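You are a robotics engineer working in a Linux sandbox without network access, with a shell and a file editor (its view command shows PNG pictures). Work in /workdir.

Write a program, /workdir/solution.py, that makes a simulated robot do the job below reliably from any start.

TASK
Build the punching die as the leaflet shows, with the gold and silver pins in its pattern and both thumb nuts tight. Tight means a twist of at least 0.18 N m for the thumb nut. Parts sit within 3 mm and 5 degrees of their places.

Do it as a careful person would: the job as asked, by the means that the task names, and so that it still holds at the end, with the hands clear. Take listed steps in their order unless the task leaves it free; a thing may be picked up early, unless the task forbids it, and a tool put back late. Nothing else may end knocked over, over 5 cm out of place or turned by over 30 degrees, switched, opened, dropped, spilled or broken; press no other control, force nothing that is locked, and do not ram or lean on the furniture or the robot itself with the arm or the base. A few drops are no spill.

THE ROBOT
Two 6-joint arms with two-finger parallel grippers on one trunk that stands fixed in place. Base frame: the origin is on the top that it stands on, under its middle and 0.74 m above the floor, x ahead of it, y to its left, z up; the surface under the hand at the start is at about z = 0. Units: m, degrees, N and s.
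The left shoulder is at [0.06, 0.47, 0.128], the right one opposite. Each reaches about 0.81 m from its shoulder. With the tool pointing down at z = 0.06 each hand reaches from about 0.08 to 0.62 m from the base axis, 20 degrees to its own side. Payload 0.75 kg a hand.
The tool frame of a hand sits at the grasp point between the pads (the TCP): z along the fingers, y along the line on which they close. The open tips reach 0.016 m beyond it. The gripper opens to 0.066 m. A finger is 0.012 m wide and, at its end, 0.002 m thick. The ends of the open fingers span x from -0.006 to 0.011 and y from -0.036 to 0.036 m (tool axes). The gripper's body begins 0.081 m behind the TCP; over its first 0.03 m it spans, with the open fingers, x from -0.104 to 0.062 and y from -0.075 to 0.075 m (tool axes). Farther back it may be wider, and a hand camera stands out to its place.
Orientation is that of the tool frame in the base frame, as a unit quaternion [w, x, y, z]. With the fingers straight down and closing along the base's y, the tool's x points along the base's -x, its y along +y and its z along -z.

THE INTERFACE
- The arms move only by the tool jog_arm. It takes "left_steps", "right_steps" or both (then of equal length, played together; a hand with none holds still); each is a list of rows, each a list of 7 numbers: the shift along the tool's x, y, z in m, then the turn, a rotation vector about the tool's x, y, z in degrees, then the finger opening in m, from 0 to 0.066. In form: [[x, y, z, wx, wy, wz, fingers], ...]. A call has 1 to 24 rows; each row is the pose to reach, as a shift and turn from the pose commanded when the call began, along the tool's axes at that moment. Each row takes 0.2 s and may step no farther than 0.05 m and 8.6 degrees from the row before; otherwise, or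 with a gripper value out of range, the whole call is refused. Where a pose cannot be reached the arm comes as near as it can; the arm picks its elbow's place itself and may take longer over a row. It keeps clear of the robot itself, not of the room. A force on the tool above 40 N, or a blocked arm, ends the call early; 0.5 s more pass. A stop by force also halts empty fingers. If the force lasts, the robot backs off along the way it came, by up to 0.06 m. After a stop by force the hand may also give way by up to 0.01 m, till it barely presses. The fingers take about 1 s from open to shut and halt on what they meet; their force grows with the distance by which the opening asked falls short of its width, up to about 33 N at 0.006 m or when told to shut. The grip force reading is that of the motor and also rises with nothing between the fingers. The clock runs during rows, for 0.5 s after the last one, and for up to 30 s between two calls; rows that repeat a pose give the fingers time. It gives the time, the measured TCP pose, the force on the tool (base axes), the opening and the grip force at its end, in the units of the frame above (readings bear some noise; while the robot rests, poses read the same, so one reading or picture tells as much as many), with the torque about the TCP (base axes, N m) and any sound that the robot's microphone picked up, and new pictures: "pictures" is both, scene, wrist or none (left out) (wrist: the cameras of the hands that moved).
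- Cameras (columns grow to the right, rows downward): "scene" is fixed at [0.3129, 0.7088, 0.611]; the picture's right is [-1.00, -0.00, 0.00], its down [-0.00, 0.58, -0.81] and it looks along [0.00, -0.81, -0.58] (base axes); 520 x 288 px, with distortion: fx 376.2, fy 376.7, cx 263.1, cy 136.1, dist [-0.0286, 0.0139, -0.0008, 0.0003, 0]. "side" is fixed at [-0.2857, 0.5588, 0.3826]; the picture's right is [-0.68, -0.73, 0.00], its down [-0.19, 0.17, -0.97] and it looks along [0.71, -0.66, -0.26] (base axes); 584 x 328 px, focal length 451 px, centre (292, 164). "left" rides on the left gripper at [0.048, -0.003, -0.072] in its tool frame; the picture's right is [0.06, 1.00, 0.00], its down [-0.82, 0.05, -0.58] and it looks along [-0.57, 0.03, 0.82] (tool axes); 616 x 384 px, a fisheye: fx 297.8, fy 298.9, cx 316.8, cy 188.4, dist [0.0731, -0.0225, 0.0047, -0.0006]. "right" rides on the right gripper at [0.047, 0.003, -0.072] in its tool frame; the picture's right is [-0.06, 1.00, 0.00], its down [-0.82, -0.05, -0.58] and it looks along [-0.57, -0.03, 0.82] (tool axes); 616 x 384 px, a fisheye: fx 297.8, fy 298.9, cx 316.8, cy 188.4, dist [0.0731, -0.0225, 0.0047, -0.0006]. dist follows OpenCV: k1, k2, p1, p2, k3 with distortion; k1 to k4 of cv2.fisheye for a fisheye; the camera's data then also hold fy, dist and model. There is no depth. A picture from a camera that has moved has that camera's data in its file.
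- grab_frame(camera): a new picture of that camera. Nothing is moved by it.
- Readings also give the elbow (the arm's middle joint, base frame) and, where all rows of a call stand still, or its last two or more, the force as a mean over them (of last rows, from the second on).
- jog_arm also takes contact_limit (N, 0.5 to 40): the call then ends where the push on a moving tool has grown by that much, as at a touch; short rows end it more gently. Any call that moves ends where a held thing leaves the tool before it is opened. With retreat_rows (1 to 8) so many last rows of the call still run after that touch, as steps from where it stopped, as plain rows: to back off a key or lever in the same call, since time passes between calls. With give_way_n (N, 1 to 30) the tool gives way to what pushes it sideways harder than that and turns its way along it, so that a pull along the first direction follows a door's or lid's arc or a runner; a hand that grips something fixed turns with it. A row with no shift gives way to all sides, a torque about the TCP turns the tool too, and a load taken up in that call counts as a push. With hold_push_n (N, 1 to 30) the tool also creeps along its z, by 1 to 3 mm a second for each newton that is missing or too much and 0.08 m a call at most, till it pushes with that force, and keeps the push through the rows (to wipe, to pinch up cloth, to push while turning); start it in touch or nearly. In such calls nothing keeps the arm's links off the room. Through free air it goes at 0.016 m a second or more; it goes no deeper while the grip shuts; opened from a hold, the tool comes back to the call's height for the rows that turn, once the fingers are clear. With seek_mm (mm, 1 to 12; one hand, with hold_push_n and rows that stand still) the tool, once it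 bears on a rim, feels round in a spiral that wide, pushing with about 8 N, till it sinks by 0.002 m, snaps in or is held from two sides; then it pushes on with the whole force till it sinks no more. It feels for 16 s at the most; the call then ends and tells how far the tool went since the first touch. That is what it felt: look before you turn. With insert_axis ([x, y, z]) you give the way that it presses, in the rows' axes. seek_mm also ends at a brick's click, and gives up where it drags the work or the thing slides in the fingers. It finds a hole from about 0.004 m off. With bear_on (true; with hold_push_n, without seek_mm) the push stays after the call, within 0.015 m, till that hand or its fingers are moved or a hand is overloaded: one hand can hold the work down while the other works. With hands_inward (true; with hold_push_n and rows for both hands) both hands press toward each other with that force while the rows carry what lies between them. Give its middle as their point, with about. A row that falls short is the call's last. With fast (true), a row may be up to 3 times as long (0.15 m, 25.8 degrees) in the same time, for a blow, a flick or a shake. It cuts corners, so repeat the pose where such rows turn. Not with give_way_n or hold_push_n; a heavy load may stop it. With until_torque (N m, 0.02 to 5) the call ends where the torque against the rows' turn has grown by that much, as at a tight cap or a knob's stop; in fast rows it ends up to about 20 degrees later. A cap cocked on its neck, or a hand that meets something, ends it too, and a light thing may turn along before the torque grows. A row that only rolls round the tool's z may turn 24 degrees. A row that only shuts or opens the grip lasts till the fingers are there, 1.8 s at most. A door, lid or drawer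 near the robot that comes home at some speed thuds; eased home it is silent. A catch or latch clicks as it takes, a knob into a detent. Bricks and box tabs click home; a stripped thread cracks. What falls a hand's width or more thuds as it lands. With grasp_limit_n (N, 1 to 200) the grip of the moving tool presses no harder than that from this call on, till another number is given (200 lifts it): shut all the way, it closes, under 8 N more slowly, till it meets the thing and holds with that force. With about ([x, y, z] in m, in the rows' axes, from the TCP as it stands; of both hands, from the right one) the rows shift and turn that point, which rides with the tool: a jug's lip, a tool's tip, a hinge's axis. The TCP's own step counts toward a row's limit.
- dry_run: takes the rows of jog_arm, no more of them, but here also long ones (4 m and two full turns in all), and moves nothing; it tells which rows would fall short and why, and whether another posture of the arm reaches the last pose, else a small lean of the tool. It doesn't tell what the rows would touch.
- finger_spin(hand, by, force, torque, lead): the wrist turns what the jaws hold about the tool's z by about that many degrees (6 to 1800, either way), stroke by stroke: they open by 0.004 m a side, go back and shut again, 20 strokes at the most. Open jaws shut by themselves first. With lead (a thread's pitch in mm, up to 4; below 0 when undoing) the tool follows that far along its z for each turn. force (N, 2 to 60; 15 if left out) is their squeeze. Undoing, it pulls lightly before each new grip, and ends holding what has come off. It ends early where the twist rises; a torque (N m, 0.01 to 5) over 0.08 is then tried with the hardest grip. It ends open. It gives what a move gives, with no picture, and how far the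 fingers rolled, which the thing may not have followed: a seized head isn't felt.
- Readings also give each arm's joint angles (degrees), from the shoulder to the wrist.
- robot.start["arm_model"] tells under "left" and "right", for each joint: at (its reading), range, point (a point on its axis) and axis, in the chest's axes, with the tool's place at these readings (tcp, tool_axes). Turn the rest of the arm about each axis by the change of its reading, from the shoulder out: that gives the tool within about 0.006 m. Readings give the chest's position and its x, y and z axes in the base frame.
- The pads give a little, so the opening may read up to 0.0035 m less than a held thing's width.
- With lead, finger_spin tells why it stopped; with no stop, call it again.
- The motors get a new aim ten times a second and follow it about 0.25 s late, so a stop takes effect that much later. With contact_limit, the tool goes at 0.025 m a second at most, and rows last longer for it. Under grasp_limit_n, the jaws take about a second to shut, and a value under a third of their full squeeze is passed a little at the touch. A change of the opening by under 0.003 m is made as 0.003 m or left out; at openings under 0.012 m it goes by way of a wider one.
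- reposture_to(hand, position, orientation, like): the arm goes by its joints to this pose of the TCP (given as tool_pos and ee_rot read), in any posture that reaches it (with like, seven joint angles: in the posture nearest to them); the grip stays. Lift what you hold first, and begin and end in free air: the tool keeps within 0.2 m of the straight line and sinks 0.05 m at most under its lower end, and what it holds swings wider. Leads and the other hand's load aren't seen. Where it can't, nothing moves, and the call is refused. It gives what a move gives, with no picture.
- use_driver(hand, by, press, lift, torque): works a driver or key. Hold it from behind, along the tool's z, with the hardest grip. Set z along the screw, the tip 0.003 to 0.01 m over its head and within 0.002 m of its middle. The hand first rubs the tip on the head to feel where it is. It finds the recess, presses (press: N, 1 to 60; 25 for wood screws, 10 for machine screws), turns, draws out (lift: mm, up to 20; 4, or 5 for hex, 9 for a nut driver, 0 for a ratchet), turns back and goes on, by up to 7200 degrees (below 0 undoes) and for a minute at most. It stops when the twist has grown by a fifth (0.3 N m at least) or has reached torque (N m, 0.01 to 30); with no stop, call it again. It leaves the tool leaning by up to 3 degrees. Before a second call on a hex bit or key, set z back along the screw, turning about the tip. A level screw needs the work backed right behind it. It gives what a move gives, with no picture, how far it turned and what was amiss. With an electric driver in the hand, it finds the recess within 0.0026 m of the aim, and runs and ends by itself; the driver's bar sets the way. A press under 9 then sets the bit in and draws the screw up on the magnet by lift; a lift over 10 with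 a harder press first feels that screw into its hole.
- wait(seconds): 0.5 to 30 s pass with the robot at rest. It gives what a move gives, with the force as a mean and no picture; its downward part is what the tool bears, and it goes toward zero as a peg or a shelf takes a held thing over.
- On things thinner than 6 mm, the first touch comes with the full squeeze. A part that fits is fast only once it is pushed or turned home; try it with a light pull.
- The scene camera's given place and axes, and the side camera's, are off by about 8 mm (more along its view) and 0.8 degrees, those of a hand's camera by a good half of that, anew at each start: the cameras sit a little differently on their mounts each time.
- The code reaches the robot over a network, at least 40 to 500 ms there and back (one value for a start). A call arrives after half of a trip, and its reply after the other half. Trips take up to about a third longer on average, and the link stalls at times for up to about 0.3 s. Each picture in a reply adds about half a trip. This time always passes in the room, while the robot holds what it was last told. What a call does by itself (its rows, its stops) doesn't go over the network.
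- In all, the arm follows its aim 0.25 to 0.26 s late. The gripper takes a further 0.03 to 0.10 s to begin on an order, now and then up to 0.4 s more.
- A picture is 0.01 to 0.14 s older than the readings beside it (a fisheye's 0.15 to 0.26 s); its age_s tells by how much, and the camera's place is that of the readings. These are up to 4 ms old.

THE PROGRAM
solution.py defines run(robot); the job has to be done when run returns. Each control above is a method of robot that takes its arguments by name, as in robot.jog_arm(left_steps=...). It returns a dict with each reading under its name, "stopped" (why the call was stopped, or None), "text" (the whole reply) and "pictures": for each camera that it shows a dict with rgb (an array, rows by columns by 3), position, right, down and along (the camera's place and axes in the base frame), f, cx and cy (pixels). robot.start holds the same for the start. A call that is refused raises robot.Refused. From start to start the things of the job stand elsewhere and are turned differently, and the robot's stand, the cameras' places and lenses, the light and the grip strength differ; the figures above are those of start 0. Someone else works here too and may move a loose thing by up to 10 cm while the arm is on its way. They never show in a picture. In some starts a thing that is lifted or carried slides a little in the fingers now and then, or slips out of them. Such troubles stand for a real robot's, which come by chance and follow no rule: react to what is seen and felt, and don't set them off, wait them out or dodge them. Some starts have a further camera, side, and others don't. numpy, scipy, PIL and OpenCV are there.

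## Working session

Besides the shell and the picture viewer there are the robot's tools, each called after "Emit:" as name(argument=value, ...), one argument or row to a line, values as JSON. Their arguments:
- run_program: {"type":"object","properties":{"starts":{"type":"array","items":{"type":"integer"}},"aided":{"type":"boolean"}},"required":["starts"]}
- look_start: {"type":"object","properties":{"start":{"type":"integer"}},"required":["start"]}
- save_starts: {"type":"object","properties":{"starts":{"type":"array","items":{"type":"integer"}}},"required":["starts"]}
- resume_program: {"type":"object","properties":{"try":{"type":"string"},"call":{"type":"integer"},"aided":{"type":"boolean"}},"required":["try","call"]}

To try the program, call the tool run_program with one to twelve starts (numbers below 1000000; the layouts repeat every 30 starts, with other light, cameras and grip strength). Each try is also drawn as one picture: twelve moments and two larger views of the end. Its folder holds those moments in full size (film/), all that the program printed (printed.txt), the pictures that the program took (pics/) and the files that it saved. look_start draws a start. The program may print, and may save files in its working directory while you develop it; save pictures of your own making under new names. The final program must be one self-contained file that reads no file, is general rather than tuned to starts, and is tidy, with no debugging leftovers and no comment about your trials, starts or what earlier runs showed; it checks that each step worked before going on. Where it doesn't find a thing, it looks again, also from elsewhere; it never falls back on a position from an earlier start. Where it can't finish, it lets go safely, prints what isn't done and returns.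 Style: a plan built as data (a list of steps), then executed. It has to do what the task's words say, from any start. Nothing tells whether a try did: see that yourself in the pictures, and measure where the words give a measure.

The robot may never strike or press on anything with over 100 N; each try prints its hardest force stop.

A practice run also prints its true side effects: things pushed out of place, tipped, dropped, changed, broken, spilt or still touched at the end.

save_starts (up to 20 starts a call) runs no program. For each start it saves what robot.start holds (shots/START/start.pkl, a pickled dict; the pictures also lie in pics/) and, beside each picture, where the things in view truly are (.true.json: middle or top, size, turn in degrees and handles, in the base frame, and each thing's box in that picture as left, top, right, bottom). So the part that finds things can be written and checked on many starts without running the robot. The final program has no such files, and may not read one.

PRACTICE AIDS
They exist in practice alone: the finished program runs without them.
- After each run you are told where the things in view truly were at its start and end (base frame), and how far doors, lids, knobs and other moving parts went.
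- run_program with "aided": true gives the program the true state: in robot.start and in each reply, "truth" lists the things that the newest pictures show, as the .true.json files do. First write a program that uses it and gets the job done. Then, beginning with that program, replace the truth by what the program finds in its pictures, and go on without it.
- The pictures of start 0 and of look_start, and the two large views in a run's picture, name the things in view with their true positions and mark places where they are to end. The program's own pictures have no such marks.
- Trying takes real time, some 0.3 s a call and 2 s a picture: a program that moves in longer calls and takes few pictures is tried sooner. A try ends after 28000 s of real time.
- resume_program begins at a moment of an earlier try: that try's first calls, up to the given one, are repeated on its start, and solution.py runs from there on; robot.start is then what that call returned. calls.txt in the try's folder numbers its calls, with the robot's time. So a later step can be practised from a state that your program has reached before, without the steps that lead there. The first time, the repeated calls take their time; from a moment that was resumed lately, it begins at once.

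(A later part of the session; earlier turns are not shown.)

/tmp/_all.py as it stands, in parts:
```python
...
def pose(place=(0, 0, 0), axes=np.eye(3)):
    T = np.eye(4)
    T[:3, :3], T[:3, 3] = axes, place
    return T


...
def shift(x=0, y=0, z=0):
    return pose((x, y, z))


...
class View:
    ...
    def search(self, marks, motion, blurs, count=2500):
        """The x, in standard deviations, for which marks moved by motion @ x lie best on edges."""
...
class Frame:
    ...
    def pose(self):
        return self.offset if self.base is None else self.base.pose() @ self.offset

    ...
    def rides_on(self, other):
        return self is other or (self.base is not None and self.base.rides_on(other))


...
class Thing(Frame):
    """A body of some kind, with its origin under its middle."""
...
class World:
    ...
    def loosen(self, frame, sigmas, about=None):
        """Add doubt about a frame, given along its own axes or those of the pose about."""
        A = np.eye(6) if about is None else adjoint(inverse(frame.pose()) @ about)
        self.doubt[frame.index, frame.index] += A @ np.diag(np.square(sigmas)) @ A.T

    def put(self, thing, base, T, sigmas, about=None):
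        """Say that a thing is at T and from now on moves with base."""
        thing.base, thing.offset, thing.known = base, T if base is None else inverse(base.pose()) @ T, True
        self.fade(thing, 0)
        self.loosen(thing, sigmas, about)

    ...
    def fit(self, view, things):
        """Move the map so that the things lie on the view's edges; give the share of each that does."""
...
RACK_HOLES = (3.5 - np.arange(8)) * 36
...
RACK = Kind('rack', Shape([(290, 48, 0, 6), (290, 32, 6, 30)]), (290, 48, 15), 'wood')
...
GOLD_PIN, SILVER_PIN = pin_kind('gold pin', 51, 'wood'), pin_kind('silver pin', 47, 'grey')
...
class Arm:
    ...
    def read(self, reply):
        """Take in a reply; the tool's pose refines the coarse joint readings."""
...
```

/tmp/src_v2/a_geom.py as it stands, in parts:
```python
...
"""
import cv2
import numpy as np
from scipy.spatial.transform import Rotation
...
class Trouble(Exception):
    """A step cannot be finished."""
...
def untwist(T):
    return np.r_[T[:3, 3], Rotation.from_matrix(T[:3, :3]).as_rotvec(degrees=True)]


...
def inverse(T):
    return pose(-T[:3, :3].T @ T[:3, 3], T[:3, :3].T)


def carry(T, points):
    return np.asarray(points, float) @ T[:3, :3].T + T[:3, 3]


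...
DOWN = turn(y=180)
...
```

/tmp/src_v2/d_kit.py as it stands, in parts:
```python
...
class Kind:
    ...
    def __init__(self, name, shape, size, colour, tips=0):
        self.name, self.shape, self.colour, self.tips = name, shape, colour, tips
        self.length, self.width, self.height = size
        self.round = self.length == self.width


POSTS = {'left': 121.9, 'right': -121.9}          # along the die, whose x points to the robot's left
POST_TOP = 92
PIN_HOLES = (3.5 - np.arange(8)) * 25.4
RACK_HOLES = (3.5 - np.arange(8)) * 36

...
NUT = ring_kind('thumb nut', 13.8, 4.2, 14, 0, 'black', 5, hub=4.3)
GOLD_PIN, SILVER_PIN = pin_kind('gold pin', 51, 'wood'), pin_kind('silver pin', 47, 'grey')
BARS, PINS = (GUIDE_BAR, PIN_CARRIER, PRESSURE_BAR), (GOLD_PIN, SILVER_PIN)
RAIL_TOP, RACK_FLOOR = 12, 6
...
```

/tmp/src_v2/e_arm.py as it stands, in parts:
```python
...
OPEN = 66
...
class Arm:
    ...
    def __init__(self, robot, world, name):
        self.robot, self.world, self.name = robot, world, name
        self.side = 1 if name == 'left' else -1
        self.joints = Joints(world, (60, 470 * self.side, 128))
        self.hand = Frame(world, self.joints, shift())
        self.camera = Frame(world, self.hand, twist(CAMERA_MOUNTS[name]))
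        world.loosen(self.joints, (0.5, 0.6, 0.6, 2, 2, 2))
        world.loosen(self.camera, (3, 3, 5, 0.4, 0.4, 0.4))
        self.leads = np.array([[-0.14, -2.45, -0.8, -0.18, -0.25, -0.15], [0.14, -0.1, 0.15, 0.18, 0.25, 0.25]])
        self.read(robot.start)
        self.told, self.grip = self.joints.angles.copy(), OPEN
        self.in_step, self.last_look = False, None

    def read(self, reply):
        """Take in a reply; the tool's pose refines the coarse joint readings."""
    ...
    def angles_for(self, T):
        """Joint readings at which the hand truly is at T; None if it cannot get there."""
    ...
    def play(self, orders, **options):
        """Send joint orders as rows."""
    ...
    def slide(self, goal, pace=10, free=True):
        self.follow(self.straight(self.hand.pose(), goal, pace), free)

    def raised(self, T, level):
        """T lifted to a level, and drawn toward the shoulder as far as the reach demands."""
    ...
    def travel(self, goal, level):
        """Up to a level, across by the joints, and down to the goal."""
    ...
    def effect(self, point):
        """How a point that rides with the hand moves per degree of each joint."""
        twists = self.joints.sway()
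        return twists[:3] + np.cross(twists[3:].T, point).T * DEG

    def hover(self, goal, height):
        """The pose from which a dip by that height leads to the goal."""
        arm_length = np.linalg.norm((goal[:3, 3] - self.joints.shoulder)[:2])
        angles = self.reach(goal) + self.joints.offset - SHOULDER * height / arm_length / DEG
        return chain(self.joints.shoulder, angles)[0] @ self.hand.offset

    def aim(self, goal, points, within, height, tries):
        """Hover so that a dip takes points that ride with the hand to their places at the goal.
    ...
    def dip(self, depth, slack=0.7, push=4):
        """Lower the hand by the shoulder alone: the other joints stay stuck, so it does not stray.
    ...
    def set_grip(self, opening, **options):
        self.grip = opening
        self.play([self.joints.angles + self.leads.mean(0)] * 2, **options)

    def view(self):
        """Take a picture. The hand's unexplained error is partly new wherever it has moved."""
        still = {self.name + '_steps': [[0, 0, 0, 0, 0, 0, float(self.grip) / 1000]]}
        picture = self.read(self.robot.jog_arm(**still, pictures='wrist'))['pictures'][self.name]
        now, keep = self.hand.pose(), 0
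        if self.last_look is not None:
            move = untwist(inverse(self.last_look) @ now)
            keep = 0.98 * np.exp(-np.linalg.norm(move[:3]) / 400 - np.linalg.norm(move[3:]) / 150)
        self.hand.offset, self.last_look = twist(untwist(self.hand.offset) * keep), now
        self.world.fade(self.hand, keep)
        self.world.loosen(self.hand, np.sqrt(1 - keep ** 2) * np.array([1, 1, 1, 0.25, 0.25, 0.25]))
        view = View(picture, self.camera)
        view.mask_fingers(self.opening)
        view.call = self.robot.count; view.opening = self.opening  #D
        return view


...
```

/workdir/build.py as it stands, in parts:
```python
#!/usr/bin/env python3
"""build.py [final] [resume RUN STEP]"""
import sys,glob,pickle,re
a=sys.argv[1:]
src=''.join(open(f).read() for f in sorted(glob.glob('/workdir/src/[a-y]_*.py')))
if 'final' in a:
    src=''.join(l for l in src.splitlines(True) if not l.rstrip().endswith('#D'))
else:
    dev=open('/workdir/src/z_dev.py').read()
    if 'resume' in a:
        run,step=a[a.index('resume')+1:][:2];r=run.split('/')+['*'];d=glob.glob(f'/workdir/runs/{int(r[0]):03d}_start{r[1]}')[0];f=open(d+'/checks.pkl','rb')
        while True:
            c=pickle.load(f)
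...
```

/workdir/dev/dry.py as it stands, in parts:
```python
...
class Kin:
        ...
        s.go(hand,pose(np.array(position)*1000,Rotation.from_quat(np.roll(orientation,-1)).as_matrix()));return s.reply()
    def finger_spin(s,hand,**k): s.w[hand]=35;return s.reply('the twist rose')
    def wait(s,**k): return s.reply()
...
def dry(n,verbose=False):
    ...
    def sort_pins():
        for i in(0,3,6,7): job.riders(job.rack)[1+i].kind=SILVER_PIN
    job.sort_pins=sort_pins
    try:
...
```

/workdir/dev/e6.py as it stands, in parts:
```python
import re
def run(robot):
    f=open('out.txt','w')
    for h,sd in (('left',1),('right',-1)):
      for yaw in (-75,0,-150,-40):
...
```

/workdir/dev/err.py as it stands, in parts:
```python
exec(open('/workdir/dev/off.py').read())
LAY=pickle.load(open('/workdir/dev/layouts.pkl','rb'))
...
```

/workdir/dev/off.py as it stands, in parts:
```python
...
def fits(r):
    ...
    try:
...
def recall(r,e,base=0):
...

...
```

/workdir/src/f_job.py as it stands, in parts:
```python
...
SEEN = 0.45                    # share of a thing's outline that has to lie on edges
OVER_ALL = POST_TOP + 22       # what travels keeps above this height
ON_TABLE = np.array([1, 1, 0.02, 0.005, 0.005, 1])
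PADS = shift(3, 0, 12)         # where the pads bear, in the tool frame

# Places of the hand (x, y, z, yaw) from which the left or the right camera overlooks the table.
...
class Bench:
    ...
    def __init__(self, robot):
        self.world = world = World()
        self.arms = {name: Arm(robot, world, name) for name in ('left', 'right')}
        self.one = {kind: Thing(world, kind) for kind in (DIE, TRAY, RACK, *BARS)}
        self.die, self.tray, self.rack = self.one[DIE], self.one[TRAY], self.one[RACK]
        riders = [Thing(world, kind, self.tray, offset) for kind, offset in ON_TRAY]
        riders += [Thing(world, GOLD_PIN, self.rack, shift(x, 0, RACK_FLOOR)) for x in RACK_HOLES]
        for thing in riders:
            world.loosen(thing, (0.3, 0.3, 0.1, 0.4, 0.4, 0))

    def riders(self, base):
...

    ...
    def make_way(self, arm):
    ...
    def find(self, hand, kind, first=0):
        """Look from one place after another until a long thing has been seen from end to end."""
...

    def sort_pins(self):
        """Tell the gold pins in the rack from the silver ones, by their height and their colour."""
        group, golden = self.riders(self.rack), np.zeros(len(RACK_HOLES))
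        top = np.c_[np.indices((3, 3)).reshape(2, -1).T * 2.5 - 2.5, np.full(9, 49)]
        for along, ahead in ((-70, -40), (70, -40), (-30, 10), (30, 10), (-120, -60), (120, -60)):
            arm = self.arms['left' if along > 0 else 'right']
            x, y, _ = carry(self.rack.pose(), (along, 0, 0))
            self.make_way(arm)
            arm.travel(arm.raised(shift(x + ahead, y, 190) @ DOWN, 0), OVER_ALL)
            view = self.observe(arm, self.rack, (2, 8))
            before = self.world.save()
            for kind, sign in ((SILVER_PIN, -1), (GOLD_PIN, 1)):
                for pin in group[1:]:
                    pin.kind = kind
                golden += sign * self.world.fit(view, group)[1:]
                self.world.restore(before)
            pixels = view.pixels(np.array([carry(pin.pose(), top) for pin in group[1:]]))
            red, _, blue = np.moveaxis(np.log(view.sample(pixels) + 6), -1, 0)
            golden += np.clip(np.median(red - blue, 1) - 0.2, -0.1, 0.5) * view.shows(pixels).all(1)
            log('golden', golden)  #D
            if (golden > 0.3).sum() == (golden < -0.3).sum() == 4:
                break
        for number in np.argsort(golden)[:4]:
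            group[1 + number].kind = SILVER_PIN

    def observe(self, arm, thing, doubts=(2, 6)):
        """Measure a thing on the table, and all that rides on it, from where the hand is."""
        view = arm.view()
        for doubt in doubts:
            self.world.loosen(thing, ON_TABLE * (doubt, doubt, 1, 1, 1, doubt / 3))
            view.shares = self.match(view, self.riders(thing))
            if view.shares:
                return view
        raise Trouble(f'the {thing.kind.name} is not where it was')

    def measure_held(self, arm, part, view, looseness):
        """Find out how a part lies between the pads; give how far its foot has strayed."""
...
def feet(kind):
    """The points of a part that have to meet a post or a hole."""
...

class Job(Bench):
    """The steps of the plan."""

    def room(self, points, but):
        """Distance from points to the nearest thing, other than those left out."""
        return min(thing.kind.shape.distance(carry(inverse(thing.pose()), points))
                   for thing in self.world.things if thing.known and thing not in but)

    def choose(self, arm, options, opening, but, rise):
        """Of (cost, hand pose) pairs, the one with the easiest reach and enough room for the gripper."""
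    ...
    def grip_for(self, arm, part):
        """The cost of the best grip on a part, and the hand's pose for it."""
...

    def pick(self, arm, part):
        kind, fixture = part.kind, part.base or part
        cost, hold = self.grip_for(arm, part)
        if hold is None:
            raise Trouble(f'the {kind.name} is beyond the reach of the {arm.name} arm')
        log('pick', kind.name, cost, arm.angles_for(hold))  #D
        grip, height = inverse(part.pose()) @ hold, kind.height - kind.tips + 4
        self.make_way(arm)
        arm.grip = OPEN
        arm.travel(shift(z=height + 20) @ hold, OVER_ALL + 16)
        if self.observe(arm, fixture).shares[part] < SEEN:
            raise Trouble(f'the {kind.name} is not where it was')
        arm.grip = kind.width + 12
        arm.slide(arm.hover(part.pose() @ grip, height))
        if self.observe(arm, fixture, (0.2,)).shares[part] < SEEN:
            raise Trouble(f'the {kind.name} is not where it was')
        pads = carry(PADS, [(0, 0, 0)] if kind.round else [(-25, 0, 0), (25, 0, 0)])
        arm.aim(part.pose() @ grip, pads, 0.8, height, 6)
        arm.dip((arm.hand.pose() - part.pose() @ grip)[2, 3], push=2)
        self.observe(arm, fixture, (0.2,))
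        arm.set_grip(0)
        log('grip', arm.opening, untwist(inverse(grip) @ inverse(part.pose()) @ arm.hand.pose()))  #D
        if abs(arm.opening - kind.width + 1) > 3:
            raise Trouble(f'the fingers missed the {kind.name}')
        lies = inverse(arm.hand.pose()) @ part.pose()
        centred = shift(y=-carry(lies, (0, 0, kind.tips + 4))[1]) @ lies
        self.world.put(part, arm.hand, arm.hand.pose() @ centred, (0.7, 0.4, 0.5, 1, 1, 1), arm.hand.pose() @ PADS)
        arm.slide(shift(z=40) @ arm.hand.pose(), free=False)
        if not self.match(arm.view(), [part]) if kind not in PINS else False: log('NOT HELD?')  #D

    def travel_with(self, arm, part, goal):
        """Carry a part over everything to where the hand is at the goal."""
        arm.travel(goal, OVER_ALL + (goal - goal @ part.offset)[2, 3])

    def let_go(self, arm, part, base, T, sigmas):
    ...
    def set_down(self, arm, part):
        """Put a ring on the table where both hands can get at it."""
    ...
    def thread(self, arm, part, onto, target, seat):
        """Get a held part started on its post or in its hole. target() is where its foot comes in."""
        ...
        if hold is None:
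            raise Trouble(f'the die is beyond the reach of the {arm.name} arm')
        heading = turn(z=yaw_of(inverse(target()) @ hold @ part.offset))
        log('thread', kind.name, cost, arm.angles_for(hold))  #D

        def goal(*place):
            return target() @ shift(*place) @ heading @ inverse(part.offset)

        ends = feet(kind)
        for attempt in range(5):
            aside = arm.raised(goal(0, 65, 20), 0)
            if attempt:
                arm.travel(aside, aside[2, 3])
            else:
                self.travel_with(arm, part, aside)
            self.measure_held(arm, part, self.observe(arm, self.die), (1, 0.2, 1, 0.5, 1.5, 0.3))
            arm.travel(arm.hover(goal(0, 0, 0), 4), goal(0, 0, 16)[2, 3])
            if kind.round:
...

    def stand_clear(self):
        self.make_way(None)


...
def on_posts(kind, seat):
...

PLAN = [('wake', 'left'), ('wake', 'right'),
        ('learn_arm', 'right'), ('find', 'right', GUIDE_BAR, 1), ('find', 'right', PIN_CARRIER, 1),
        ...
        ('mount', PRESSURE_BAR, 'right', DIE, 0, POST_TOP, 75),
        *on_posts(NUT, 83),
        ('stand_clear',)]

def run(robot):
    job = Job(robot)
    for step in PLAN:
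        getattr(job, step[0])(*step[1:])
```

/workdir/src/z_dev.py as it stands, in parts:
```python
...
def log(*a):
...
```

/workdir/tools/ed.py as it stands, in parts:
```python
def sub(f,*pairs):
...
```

```bash
cd /workdir && cat > dev/t2.py <<'E'
exec(open('/workdir/dev/off.py').read())
for s in (5,35,43,64,68,6,2):
    r=f'21/{s}';F=fits(r);ns=[n for n,e in F.items()][-6:];print(s)
    for n in ns[:4]:
        job,v,th=recall(r,F[n])
        if th[0].kind is not RACK: continue
        for p,x in zip(th[1:],RACK_HOLES):
            p.kind=GOLD_PIN;job.world.put(p,job.rack,job.rack.pose()@shift(x,0,4),(.3,.3,2,.4,.4,0))
        sh=job.world.fit(v,th);sd=np.sqrt(np.diag(job.world.doubt))
        print('  ',F[n]['hand'][0],' '.join(f'{p.offset[2,3]-4:5.1f}({sd[p.index][2]:.1f},{q:.1f})' for p,q in zip(th[1:],sh[1:])))
E
python3 dev/t2.py
```

```text
5
   r  -2.2(0.7,0.8)   1.6(0.7,0.9)   2.2(0.8,0.8)  -0.8(1.0,0.7)   2.2(1.0,0.7)   2.6(1.1,0.8)  -0.3(1.0,0.7)  -0.9(1.0,0.6)
   l  -1.0(1.0,0.7)   1.9(1.0,0.8)   2.1(1.0,0.9)  -1.2(0.9,0.8)   0.0(2.0,0.2)  -0.0(2.0,0.0)  -0.0(2.0,0.0)  -0.0(2.0,0.0)
   r  -1.9(0.7,0.8)   1.6(0.7,0.9)   2.2(0.9,0.8)  -0.6(1.1,0.8)   2.0(1.1,0.8)   2.2(1.1,0.8)   0.0(1.1,0.7)  -1.1(1.0,0.6)
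   l  -0.9(1.3,0.5)   1.4(1.3,0.7)   1.6(1.1,0.8)  -1.3(1.1,0.6)   1.1(0.9,0.8)   1.5(0.8,0.9)  -1.6(0.8,0.9)  -1.6(0.7,0.8)
35
   r  -1.8(0.7,0.9)   1.9(0.7,0.9)   1.8(0.8,0.9)  -1.2(0.9,0.9)   1.8(1.0,0.9)   2.0(1.0,0.8)  -0.9(0.9,0.9)  -1.0(0.8,0.8)
   l  -1.3(1.0,0.9)   1.7(1.0,0.9)   1.8(1.0,0.9)  -1.4(0.9,0.8)   2.1(0.9,0.9)  -0.0(2.0,0.0)  -0.0(2.0,0.0)  -0.0(2.0,0.0)
   r  -1.8(0.7,0.8)   1.9(0.7,0.9)   2.1(0.8,0.8)  -1.2(1.0,0.9)   1.9(1.1,0.8)   2.1(1.0,0.9)  -0.6(1.0,0.8)  -0.2(0.8,0.8)
   l  -1.0(1.2,0.9)   1.3(1.3,0.7)   1.8(1.1,0.8)  -1.0(0.9,0.9)   0.0(2.0,0.0)  -0.0(2.0,0.0)  -0.0(2.0,0.0)  -0.0(2.0,0.0)
43
   r  -0.0(2.0,0.0)  -0.0(2.0,0.0)  -0.0(2.0,0.0)  -0.0(2.0,0.0)   1.7(1.0,0.8)   1.7(1.1,0.8)  -0.8(1.1,0.8)  -1.3(1.1,0.7)
   l  -1.1(0.8,0.9)   2.2(0.8,0.9)   2.1(0.8,0.9)  -0.7(1.1,0.7)   1.9(0.7,0.8)   1.9(0.7,0.9)  -1.5(0.7,0.8)  -1.7(0.6,0.9)
   r  -1.4(0.9,0.8)   2.0(0.8,0.9)   2.1(0.9,0.9)  -0.8(1.1,0.7)   1.0(1.3,0.8)   0.1(1.5,0.7)   0.2(1.4,0.8)  -0.7(1.2,0.8)
   l  -1.3(0.8,0.9)   2.4(0.8,0.9)   2.2(0.8,0.9)  -1.3(1.0,0.7)   2.0(0.7,0.9)   2.0(0.7,0.9)  -1.4(0.7,0.8)  -1.3(0.6,0.8)
64
   r  -2.1(0.7,0.8)   1.6(0.7,0.8)   1.7(0.8,0.8)  -1.2(0.9,0.7)   2.0(1.0,0.8)   2.1(1.0,0.8)  -0.8(1.0,0.7)  -0.7(0.9,0.7)
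   l  -1.1(1.0,0.8)   1.8(1.0,0.9)   1.8(1.0,0.9)  -1.3(0.9,0.8)   1.0(1.1,0.8)  -0.0(2.0,0.0)   0.0(2.0,0.0)   0.0(2.0,0.0)
   r  -1.8(0.8,0.8)   1.9(0.9,0.8)   2.0(1.0,0.8)  -0.8(1.3,0.8)   0.4(1.4,0.9)   0.6(1.3,0.8)  -0.2(1.1,0.8)  -1.0(1.0,0.7)
   l  -0.9(1.2,0.8)   0.7(1.3,0.6)   1.3(1.2,0.8)  -0.7(1.1,0.8)   1.8(0.9,0.9)   1.8(0.8,0.9)  -1.8(0.7,0.8)  -1.8(0.7,0.8)
68
   r  -1.8(0.7,0.8)   1.9(0.7,0.9)   2.1(0.8,0.8)  -1.1(0.9,0.7)   2.0(1.0,0.8)   1.9(1.0,0.8)  -0.7(1.0,0.9)  -1.0(0.9,0.9)
   l  -1.0(1.0,0.8)   1.7(1.0,0.8)   1.8(1.0,0.8)  -1.1(0.9,0.8)   1.6(0.9,0.8)   1.9(0.7,0.9)  -1.8(0.7,0.8)  -1.6(0.7,0.8)
   r  -1.6(0.7,0.8)   1.4(0.8,0.8)   1.0(0.9,0.8)  -1.2(1.2,0.8)   0.5(1.3,0.8)   0.6(1.3,0.7)  -0.9(1.1,0.9)  -1.8(0.9,0.8)
   l  -0.3(1.1,0.7)   2.1(1.1,0.8)   1.8(1.1,0.8)  -1.0(0.9,0.9)   2.0(0.8,0.8)   2.4(0.7,0.9)  -1.1(0.7,0.8)  -0.8(0.7,0.8)
6
   r  -1.6(0.7,0.8)   1.6(0.7,0.8)   1.7(0.7,0.8)  -1.7(0.9,0.8)   1.9(0.9,0.9)   2.0(1.0,0.8)  -0.8(1.0,0.7)  -0.9(1.0,0.8)
   l  -2.1(1.0,0.8)   1.4(1.1,0.7)   1.0(1.1,0.8)  -1.3(1.0,0.8)   1.6(0.9,0.8)   2.1(0.8,0.9)  -1.8(0.7,0.8)  -2.0(0.7,0.8)
   r  -1.3(0.7,0.7)   1.7(0.7,0.9)   1.7(0.9,0.9)  -1.4(1.1,0.8)   0.7(1.4,0.7)   1.8(1.4,0.7)  -1.3(1.2,0.8)  -1.7(1.0,0.8)
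   l  -1.7(1.0,0.8)   1.3(1.1,0.7)   0.9(1.1,0.8)  -1.2(1.0,0.8)   1.9(0.9,0.8)   2.3(0.7,0.9)  -1.2(0.7,0.8)  -1.2(0.6,0.8)
2
   r   0.0(2.0,0.0)   0.0(2.0,0.0)   0.0(2.0,0.0)  -1.0(1.2,0.7)   2.3(0.9,0.8)   2.1(1.0,0.9)  -0.8(1.1,0.8)  -1.4(1.1,0.7)
   l  -1.2(0.9,0.8)   1.7(1.0,0.9)   1.4(1.1,0.7)  -1.9(1.1,0.7)   1.9(0.9,0.8)   2.1(0.8,0.8)  -1.5(0.7,0.8)  -1.7(0.7,0.9)
   r  -1.7(0.7,0.9)   1.7(0.8,0.9)   1.9(0.9,0.9)  -1.8(1.1,0.8)   1.5(1.4,0.6)   1.1(1.5,0.7)  -0.7(1.4,0.6)  -1.8(1.1,0.9)
   l  -0.9(0.9,0.8)   1.9(1.0,0.8)   1.3(1.1,0.8)  -1.5(1.1,0.6)   2.2(0.9,0.8)   2.7(0.8,0.8)  -0.7(0.7,0.8)  -0.4(0.7,0.8)
```

```bash
cd /workdir && python3 - <<'E'
import sys;sys.path.insert(0,'tools')
from ed import sub
s=open('src/f_job.py').read()
a=s.index("    def sort_pins");b=s.index("    def observe")
s=s[:a]+'''    def sort_pins(self):
        """Tell the gold pins in the rack from the silver ones: they are longer, so their heads stand higher."""
        pins = self.riders(self.rack)[1:]
        for along, ahead in ((-70, -40), (70, -40), (-30, 10), (30, 10), (-120, -60), (120, -60)):
            arm = self.arms['left' if along > 0 else 'right']
            x, y, _ = carry(self.rack.pose(), (along, 0, 0))
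            self.make_way(arm)
            arm.travel(arm.raised(shift(x + ahead, y, 190) @ DOWN, 0), OVER_ALL)
            self.observe(arm, self.rack, (2, 8))
            pins.sort(key=lambda pin: pin.offset[2, 3])
            log('heights', np.array([pin.offset[2, 3] for pin in self.riders(self.rack)[1:]]))  #D
            if along > 0 and pins[4].offset[2, 3] - pins[3].offset[2, 3] > 1.8:
                for number, pin in enumerate(pins):
                    pin.kind = SILVER_PIN if number < 4 else GOLD_PIN
                    self.world.put(pin, self.rack, self.rack.pose() @ shift(pin.offset[0, 3], 0, RACK_FLOOR), SEATED)
                return
        raise Trouble('the gold pins cannot be told from the silver ones')

'''+s[b:]
a=s.index("    def pick(self");b=s.index("    def travel_with")
s=s[:a]+'''    def look_at(self, arm, part, doubts):
        """Measure a part that lies somewhere, along with what it lies on."""
        if self.observe(arm, part.base or part, doubts).shares[part] < SEEN:
            raise Trouble(f'the {part.kind.name} is not where it was')

    def close_in(self, arm, part):
        """Bring the open fingers round a part."""
        kind = part.kind
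        cost, hold = self.grip_for(arm, part)
        if hold is None:
            raise Trouble(f'the {kind.name} is beyond the reach of the {arm.name} arm')
        log('pick', kind.name, cost, arm.angles_for(hold))  #D
        grip, height = inverse(part.pose()) @ hold, kind.height - kind.tips + 4
        self.make_way(arm)
        arm.grip = OPEN
        arm.travel(shift(z=height + 20) @ hold, OVER_ALL + 16)
        self.look_at(arm, part, (2, 6))
        arm.grip = kind.width + 12
        arm.slide(arm.hover(part.pose() @ grip, height))
        self.look_at(arm, part, (0.2,))
        pads = carry(PADS, [(0, 0, 0)] if kind.round else [(-25, 0, 0), (25, 0, 0)])
        arm.aim(part.pose() @ grip, pads, 0.8, height, 6)
        arm.dip((arm.hand.pose() - part.pose() @ grip)[2, 3], push=2)
        self.look_at(arm, part, (0.2,))
        log('closed in', untwist(inverse(grip) @ inverse(part.pose()) @ arm.hand.pose()))  #D

    def pick(self, arm, part):
        kind = part.kind
        self.close_in(arm, part)
        arm.set_grip(0)
        log('grip', arm.opening)  #D
        if not kind.fits(arm.opening):
            raise Trouble(f'the fingers missed the {kind.name}')
        lies = inverse(arm.hand.pose()) @ part.pose()
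        centred = shift(y=-carry(lies, (0, 0, kind.tips + 4))[1]) @ lies
        self.world.put(part, arm.hand, arm.hand.pose() @ centred, (0.7, 0.4, 0.5, 1, 1, 1), arm.hand.pose() @ PADS)
        arm.slide(shift(z=40) @ arm.hand.pose(), free=False)
        if kind not in PINS:
            self.measure_held(arm, part, arm.view(), (0.3, 0.1, 0.3, 0.2, 0.5, 0.2))

'''+s[b:]
a=s.index("        ends = feet(kind)\n        for attempt");b=s.index("    def stand_clear")
s=s[:a]+'''        ends, sink = feet(kind), min(seat, 5) * 0.6
        for attempt, nudge in enumerate(np.multiply(FEELERS, kind.play)):
            aside = arm.raised(goal(0, 65, 20), 0)
            if attempt:
                arm.travel(aside, aside[2, 3])
            else:
                self.travel_with(arm, part, aside)
            self.measure_held(arm, part, self.observe(arm, self.die), (1, 0.2, 1, 0.5, 1.5, 0.3))
            arm.travel(arm.hover(goal(0, 0, 0), 4), goal(0, 0, 16)[2, 3])
            if kind.round:
                self.observe(arm, self.die, (0.1,))
            arm.aim(goal(0, 0, 0) @ shift(*nudge), carry(part.offset, ends), 0.3 if kind in PINS else 0.45, 3.5, 16)
            arm.dip(carry(inverse(target()) @ part.pose(), ends)[:, 2].max() + 7, slack=3, push=1)
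            self.measure_held(arm, part, arm.view(), (0.3, 0.1, 0.3, 0.2, 0.2 if kind in PINS else 1.5, 0.2))
            at = carry(inverse(target()) @ part.pose(), ends)
            log('dipped', attempt, at - ends @ heading[:3, :3].T)  #D
            if at[:, 2].max() < -sink:
                return goal
        raise Trouble(f'the {kind.name} does not go in')

    def fetch(self, arm, kind):
        """Get a part of that kind into the hand, by way of the other hand if need be."""
        part = min((thing for thing in self.world.things if thing.kind is kind and not thing.rides_on(self.die)),
                   key=lambda thing: np.linalg.norm(thing.pose()[:3, 3] - arm.joints.shoulder)
                   - 1000 * any(thing.rides_on(a.hand) for a in self.arms.values()))
        other = self.arms['left' if arm.name == 'right' else 'right']
        self.part = part
        if not part.known:
            raise Trouble(f'the {kind.name} is lost')
        if not part.rides_on(arm.hand):
            if not part.rides_on(other.hand) and self.grip_for(arm, part)[1] is None:
                self.pick(other, part)
            if part.rides_on(other.hand):
                self.set_down(other, part)
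            self.pick(arm, part)
        return part

    def mount(self, kind, hand, onto, x, mouth, seat):
        """Fetch a part, start it at the height of the mouth and lower it to its seat."""
        arm, onto = self.arms[hand], self.one[onto]
        part = self.fetch(arm, kind)
        if onto is not self.die:
            self.world.loosen(onto, (0.2, 0.2, 0, 0, 0, 0.08))
        goal = self.thread(arm, part, onto, lambda: onto.pose() @ shift(x, 0, mouth), mouth - seat)
        if mouth - seat > 7:
            arm.slide(arm.hover(goal(0, 0, seat - mouth), 3), 6, free=False)
            left = arm.dip((arm.hand.pose() - goal(0, 0, seat - mouth))[2, 3] + 0.5, push=3)
            log('seated', left)  #D
        place = shift(x, 0, onto.offset[2, 3] + seat)
        self.let_go(arm, part, self.die, self.die.pose() @ place, (0.3, 0.3, 2, 0.1, 0.1, 0.05))
        shares = self.observe(arm, self.die).shares
        log('mounted', shares[part], untwist(inverse(place) @ part.offset))  #D
        self.world.put(part, self.die, self.die.pose() @ place, (0.3, 0.3, 0.1, 0.05, 0.05, 0.1))

    def screw(self, hand, down_to, torque):
        """Turn the nut on that hand's post until it is down to a height, or until the twist is reached."""
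        arm = self.arms[hand]
        nut, = (part for part in self.riders(self.die) if part.kind is NUT and part.offset[0, 3] * arm.side > 0)
        for _ in range(9):
            self.world.loosen(nut, (0, 0, 0.6, 0, 0, 0))
            self.close_in(arm, nut)
            turns = (nut.offset[2, 3] - down_to) / PITCH
            log('nut at', nut.offset[2, 3], np.sqrt(self.world.doubt[nut.index, nut.index][2, 2]))  #D
            if turns < 0.2:
                return
            rolled, tight = arm.spin(min(turns, 1.6) * 360, torque)
            nut.nudge(np.array([0, 0, -rolled / 360 * PITCH, 0, 0, 0]))
            log('spun', rolled, tight, untwist(inverse(nut.pose()) @ arm.hand.pose()), arm.opening, arm.joints.angles)  #D
            if tight:
                return
        raise Trouble(f'the {hand} thumb nut does not run down')

    def recover(self):
        """After a mishap: find out what the hands hold, lift them, and find again what has moved."""
        for arm in self.arms.values():
            for part in self.riders(arm.hand)[1:]:
                if not part.kind.fits(arm.opening):
                    self.world.put(part, None, part.pose(), ON_TABLE)
                    part.known = False
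            if len(self.riders(arm.hand)) == 1 and arm.grip == 0:
                arm.set_grip(arm.opening + 10)
            here = arm.hand.pose()
            arm.travel(arm.raised(here, OVER_ALL + 50), 0)
        fixture = self.part.base or self.part
        if fixture in self.one.values():
            self.find('left' if fixture.pose()[1, 3] > 50 else 'right', fixture.kind)

'''+s[b:]
open('src/f_job.py','w').write(s)
sub('f_job.py','''        riders += [Thing(world, GOLD_PIN, self.rack, shift(x, 0, RACK_FLOOR)) for x in RACK_HOLES]
        for thing in riders:
            world.loosen(thing, (0.3, 0.3, 0.1, 0.4, 0.4, 0))
''','''        riders += [Thing(world, GOLD_PIN, self.rack, shift(x, 0, RACK_FLOOR - 2)) for x in RACK_HOLES]
        for thing in riders:
            world.loosen(thing, SEATED + (0, 0, 2 * (thing.kind in PINS), 0, 0, 0))
''','''ON_TABLE = np.array([1, 1, 0.02, 0.005, 0.005, 1])
''','''ON_TABLE = np.array([1, 1, 0.02, 0.005, 0.005, 1])
SEATED = np.array([0.3, 0.3, 0.1, 0.4, 0.4, 0])
''','''class Job(Bench):
''','''# Where one try after another aims, along the tool's x and y, in units of the part's play.
FEELERS = ((0, 0), (1, 0), (-1, 0), (0, 0), (2, 0), (-2, 0), (0, 1), (0, -1))


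class Job(Bench):
''','''        *on_posts(NUT, 83),
''','''        *on_posts(NUT, 89),
        ('screw', 'right', 83.8, TIGHT), ('screw', 'left', 75, TIGHT), ('screw', 'right', 75, TIGHT), ('screw', 'left', 75, TIGHT),
''','''PLAN = [''','''TIGHT = 0.3
PLAN = [''')
sub('d_kit.py','''        self.round = self.length == self.width
''','''        self.round = self.length == self.width
        self.play = 0.6 if self.width < 15 else 1 if self.round else 1.8

    def fits(self, opening):
        """Whether shut fingers that read this opening can be holding such a thing."""
        return abs(opening - self.width + 1) < 3
''','POST_TOP = 92\n','POST_TOP, PITCH = 92, 1.25\n')
sub('e_arm.py','''        world.loosen(self.joints, (0.5, 0.6, 0.6, 2, 2, 2))
''','','''        self.read(robot.start)
''','''        self.read(robot.start)
        strays = self.effect(self.hand.pose()[:3, 3]) / np.array([[6], [6], [3]])
        certainty = np.diag(np.array([1.5, 1.3, 1.3, 2.5, 2, 2]) ** -2) + strays.T @ strays
        world.doubt[self.joints.index, self.joints.index] = np.linalg.inv(certainty)
''','''    def view(self):''','''    def spin(self, degrees, torque):
        """Turn a nut down; give how far the fingers rolled and whether the twist was reached."""
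        reply = self.read(self.robot.finger_spin(hand=self.name, by=float(degrees), torque=torque, lead=PITCH))
        self.told, self.in_step, self.grip = self.joints.angles.copy(), False, OPEN
        rolled = re.search(r'fingers rolled: (-?[\\d.]+)', reply['text'])
        log('spin keys', [k for k in reply if not k.startswith(('left', 'right'))], reply[self.name + '_moment'])  #D
        return float(rolled[1]) if rolled else 0, 'twist' in (reply['stopped'] or '')

    def view(self):''')
sub('a_geom.py','import cv2\n','import re\n\nimport cv2\n')
sub('z_dev.py',"            getattr(job, step[0])(*step[1:])\n","""            for attempt in range(3):
                try:
                    if attempt: job.recover()
                    getattr(job, step[0])(*step[1:]); break
                except Trouble as e:
                    log('TROUBLE', e); print('trouble', number, robot.count, e)
                    if attempt == 2 or step[0] not in ('mount', 'screw'): raise
""")
E
python3 - <<'E'
import re
s=open('/workdir/dev/dry.py').read()
s=s.replace("def finger_spin(s,hand,**k): s.w[hand]=35;return s.reply('the twist rose')","def finger_spin(s,hand,by,**k):\n        s.w[hand]=35;r=s.reply(f'fingers rolled: {by}');n=[t for t in s.job.riders(s.job.die) if t.kind is NUT and t.offset[0,3]*s.job.arms[hand].side>0][0];r['stopped']='the twist rose' if n.offset[2,3]-by/360*1.25<83 else None;return r")
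s=s.replace("for i in(0,3,6,7): job.riders(job.rack)[1+i].kind=SILVER_PIN","for i in(0,3,6,7): job.riders(job.rack)[1+i].kind=SILVER_PIN\n        for p in job.riders(job.rack)[1:]: p.offset[2,3]=6")
open('/workdir/dev/dry.py','w').write(s)
E
cd /workdir; python3 dev/dry.py 0 1 5 6
```

```text
0 ok 563 186 1018 ['pick gold pin 10.2247519', 'pick silver pin 17.11131']
1 ok 556 183 1002 ['pick gold pin 5.03482433', 'pick silver pin 5.044350']
5 ok 566 186 1031 ['pick gold pin 6.58661769', 'pick silver pin 10.27319']
6 ok 561 187 1010 ['pick gold pin 5.26410942', 'pick silver pin 10.27071']
```

```bash
cd /workdir && ./build.py
```

```text
(no output)
```

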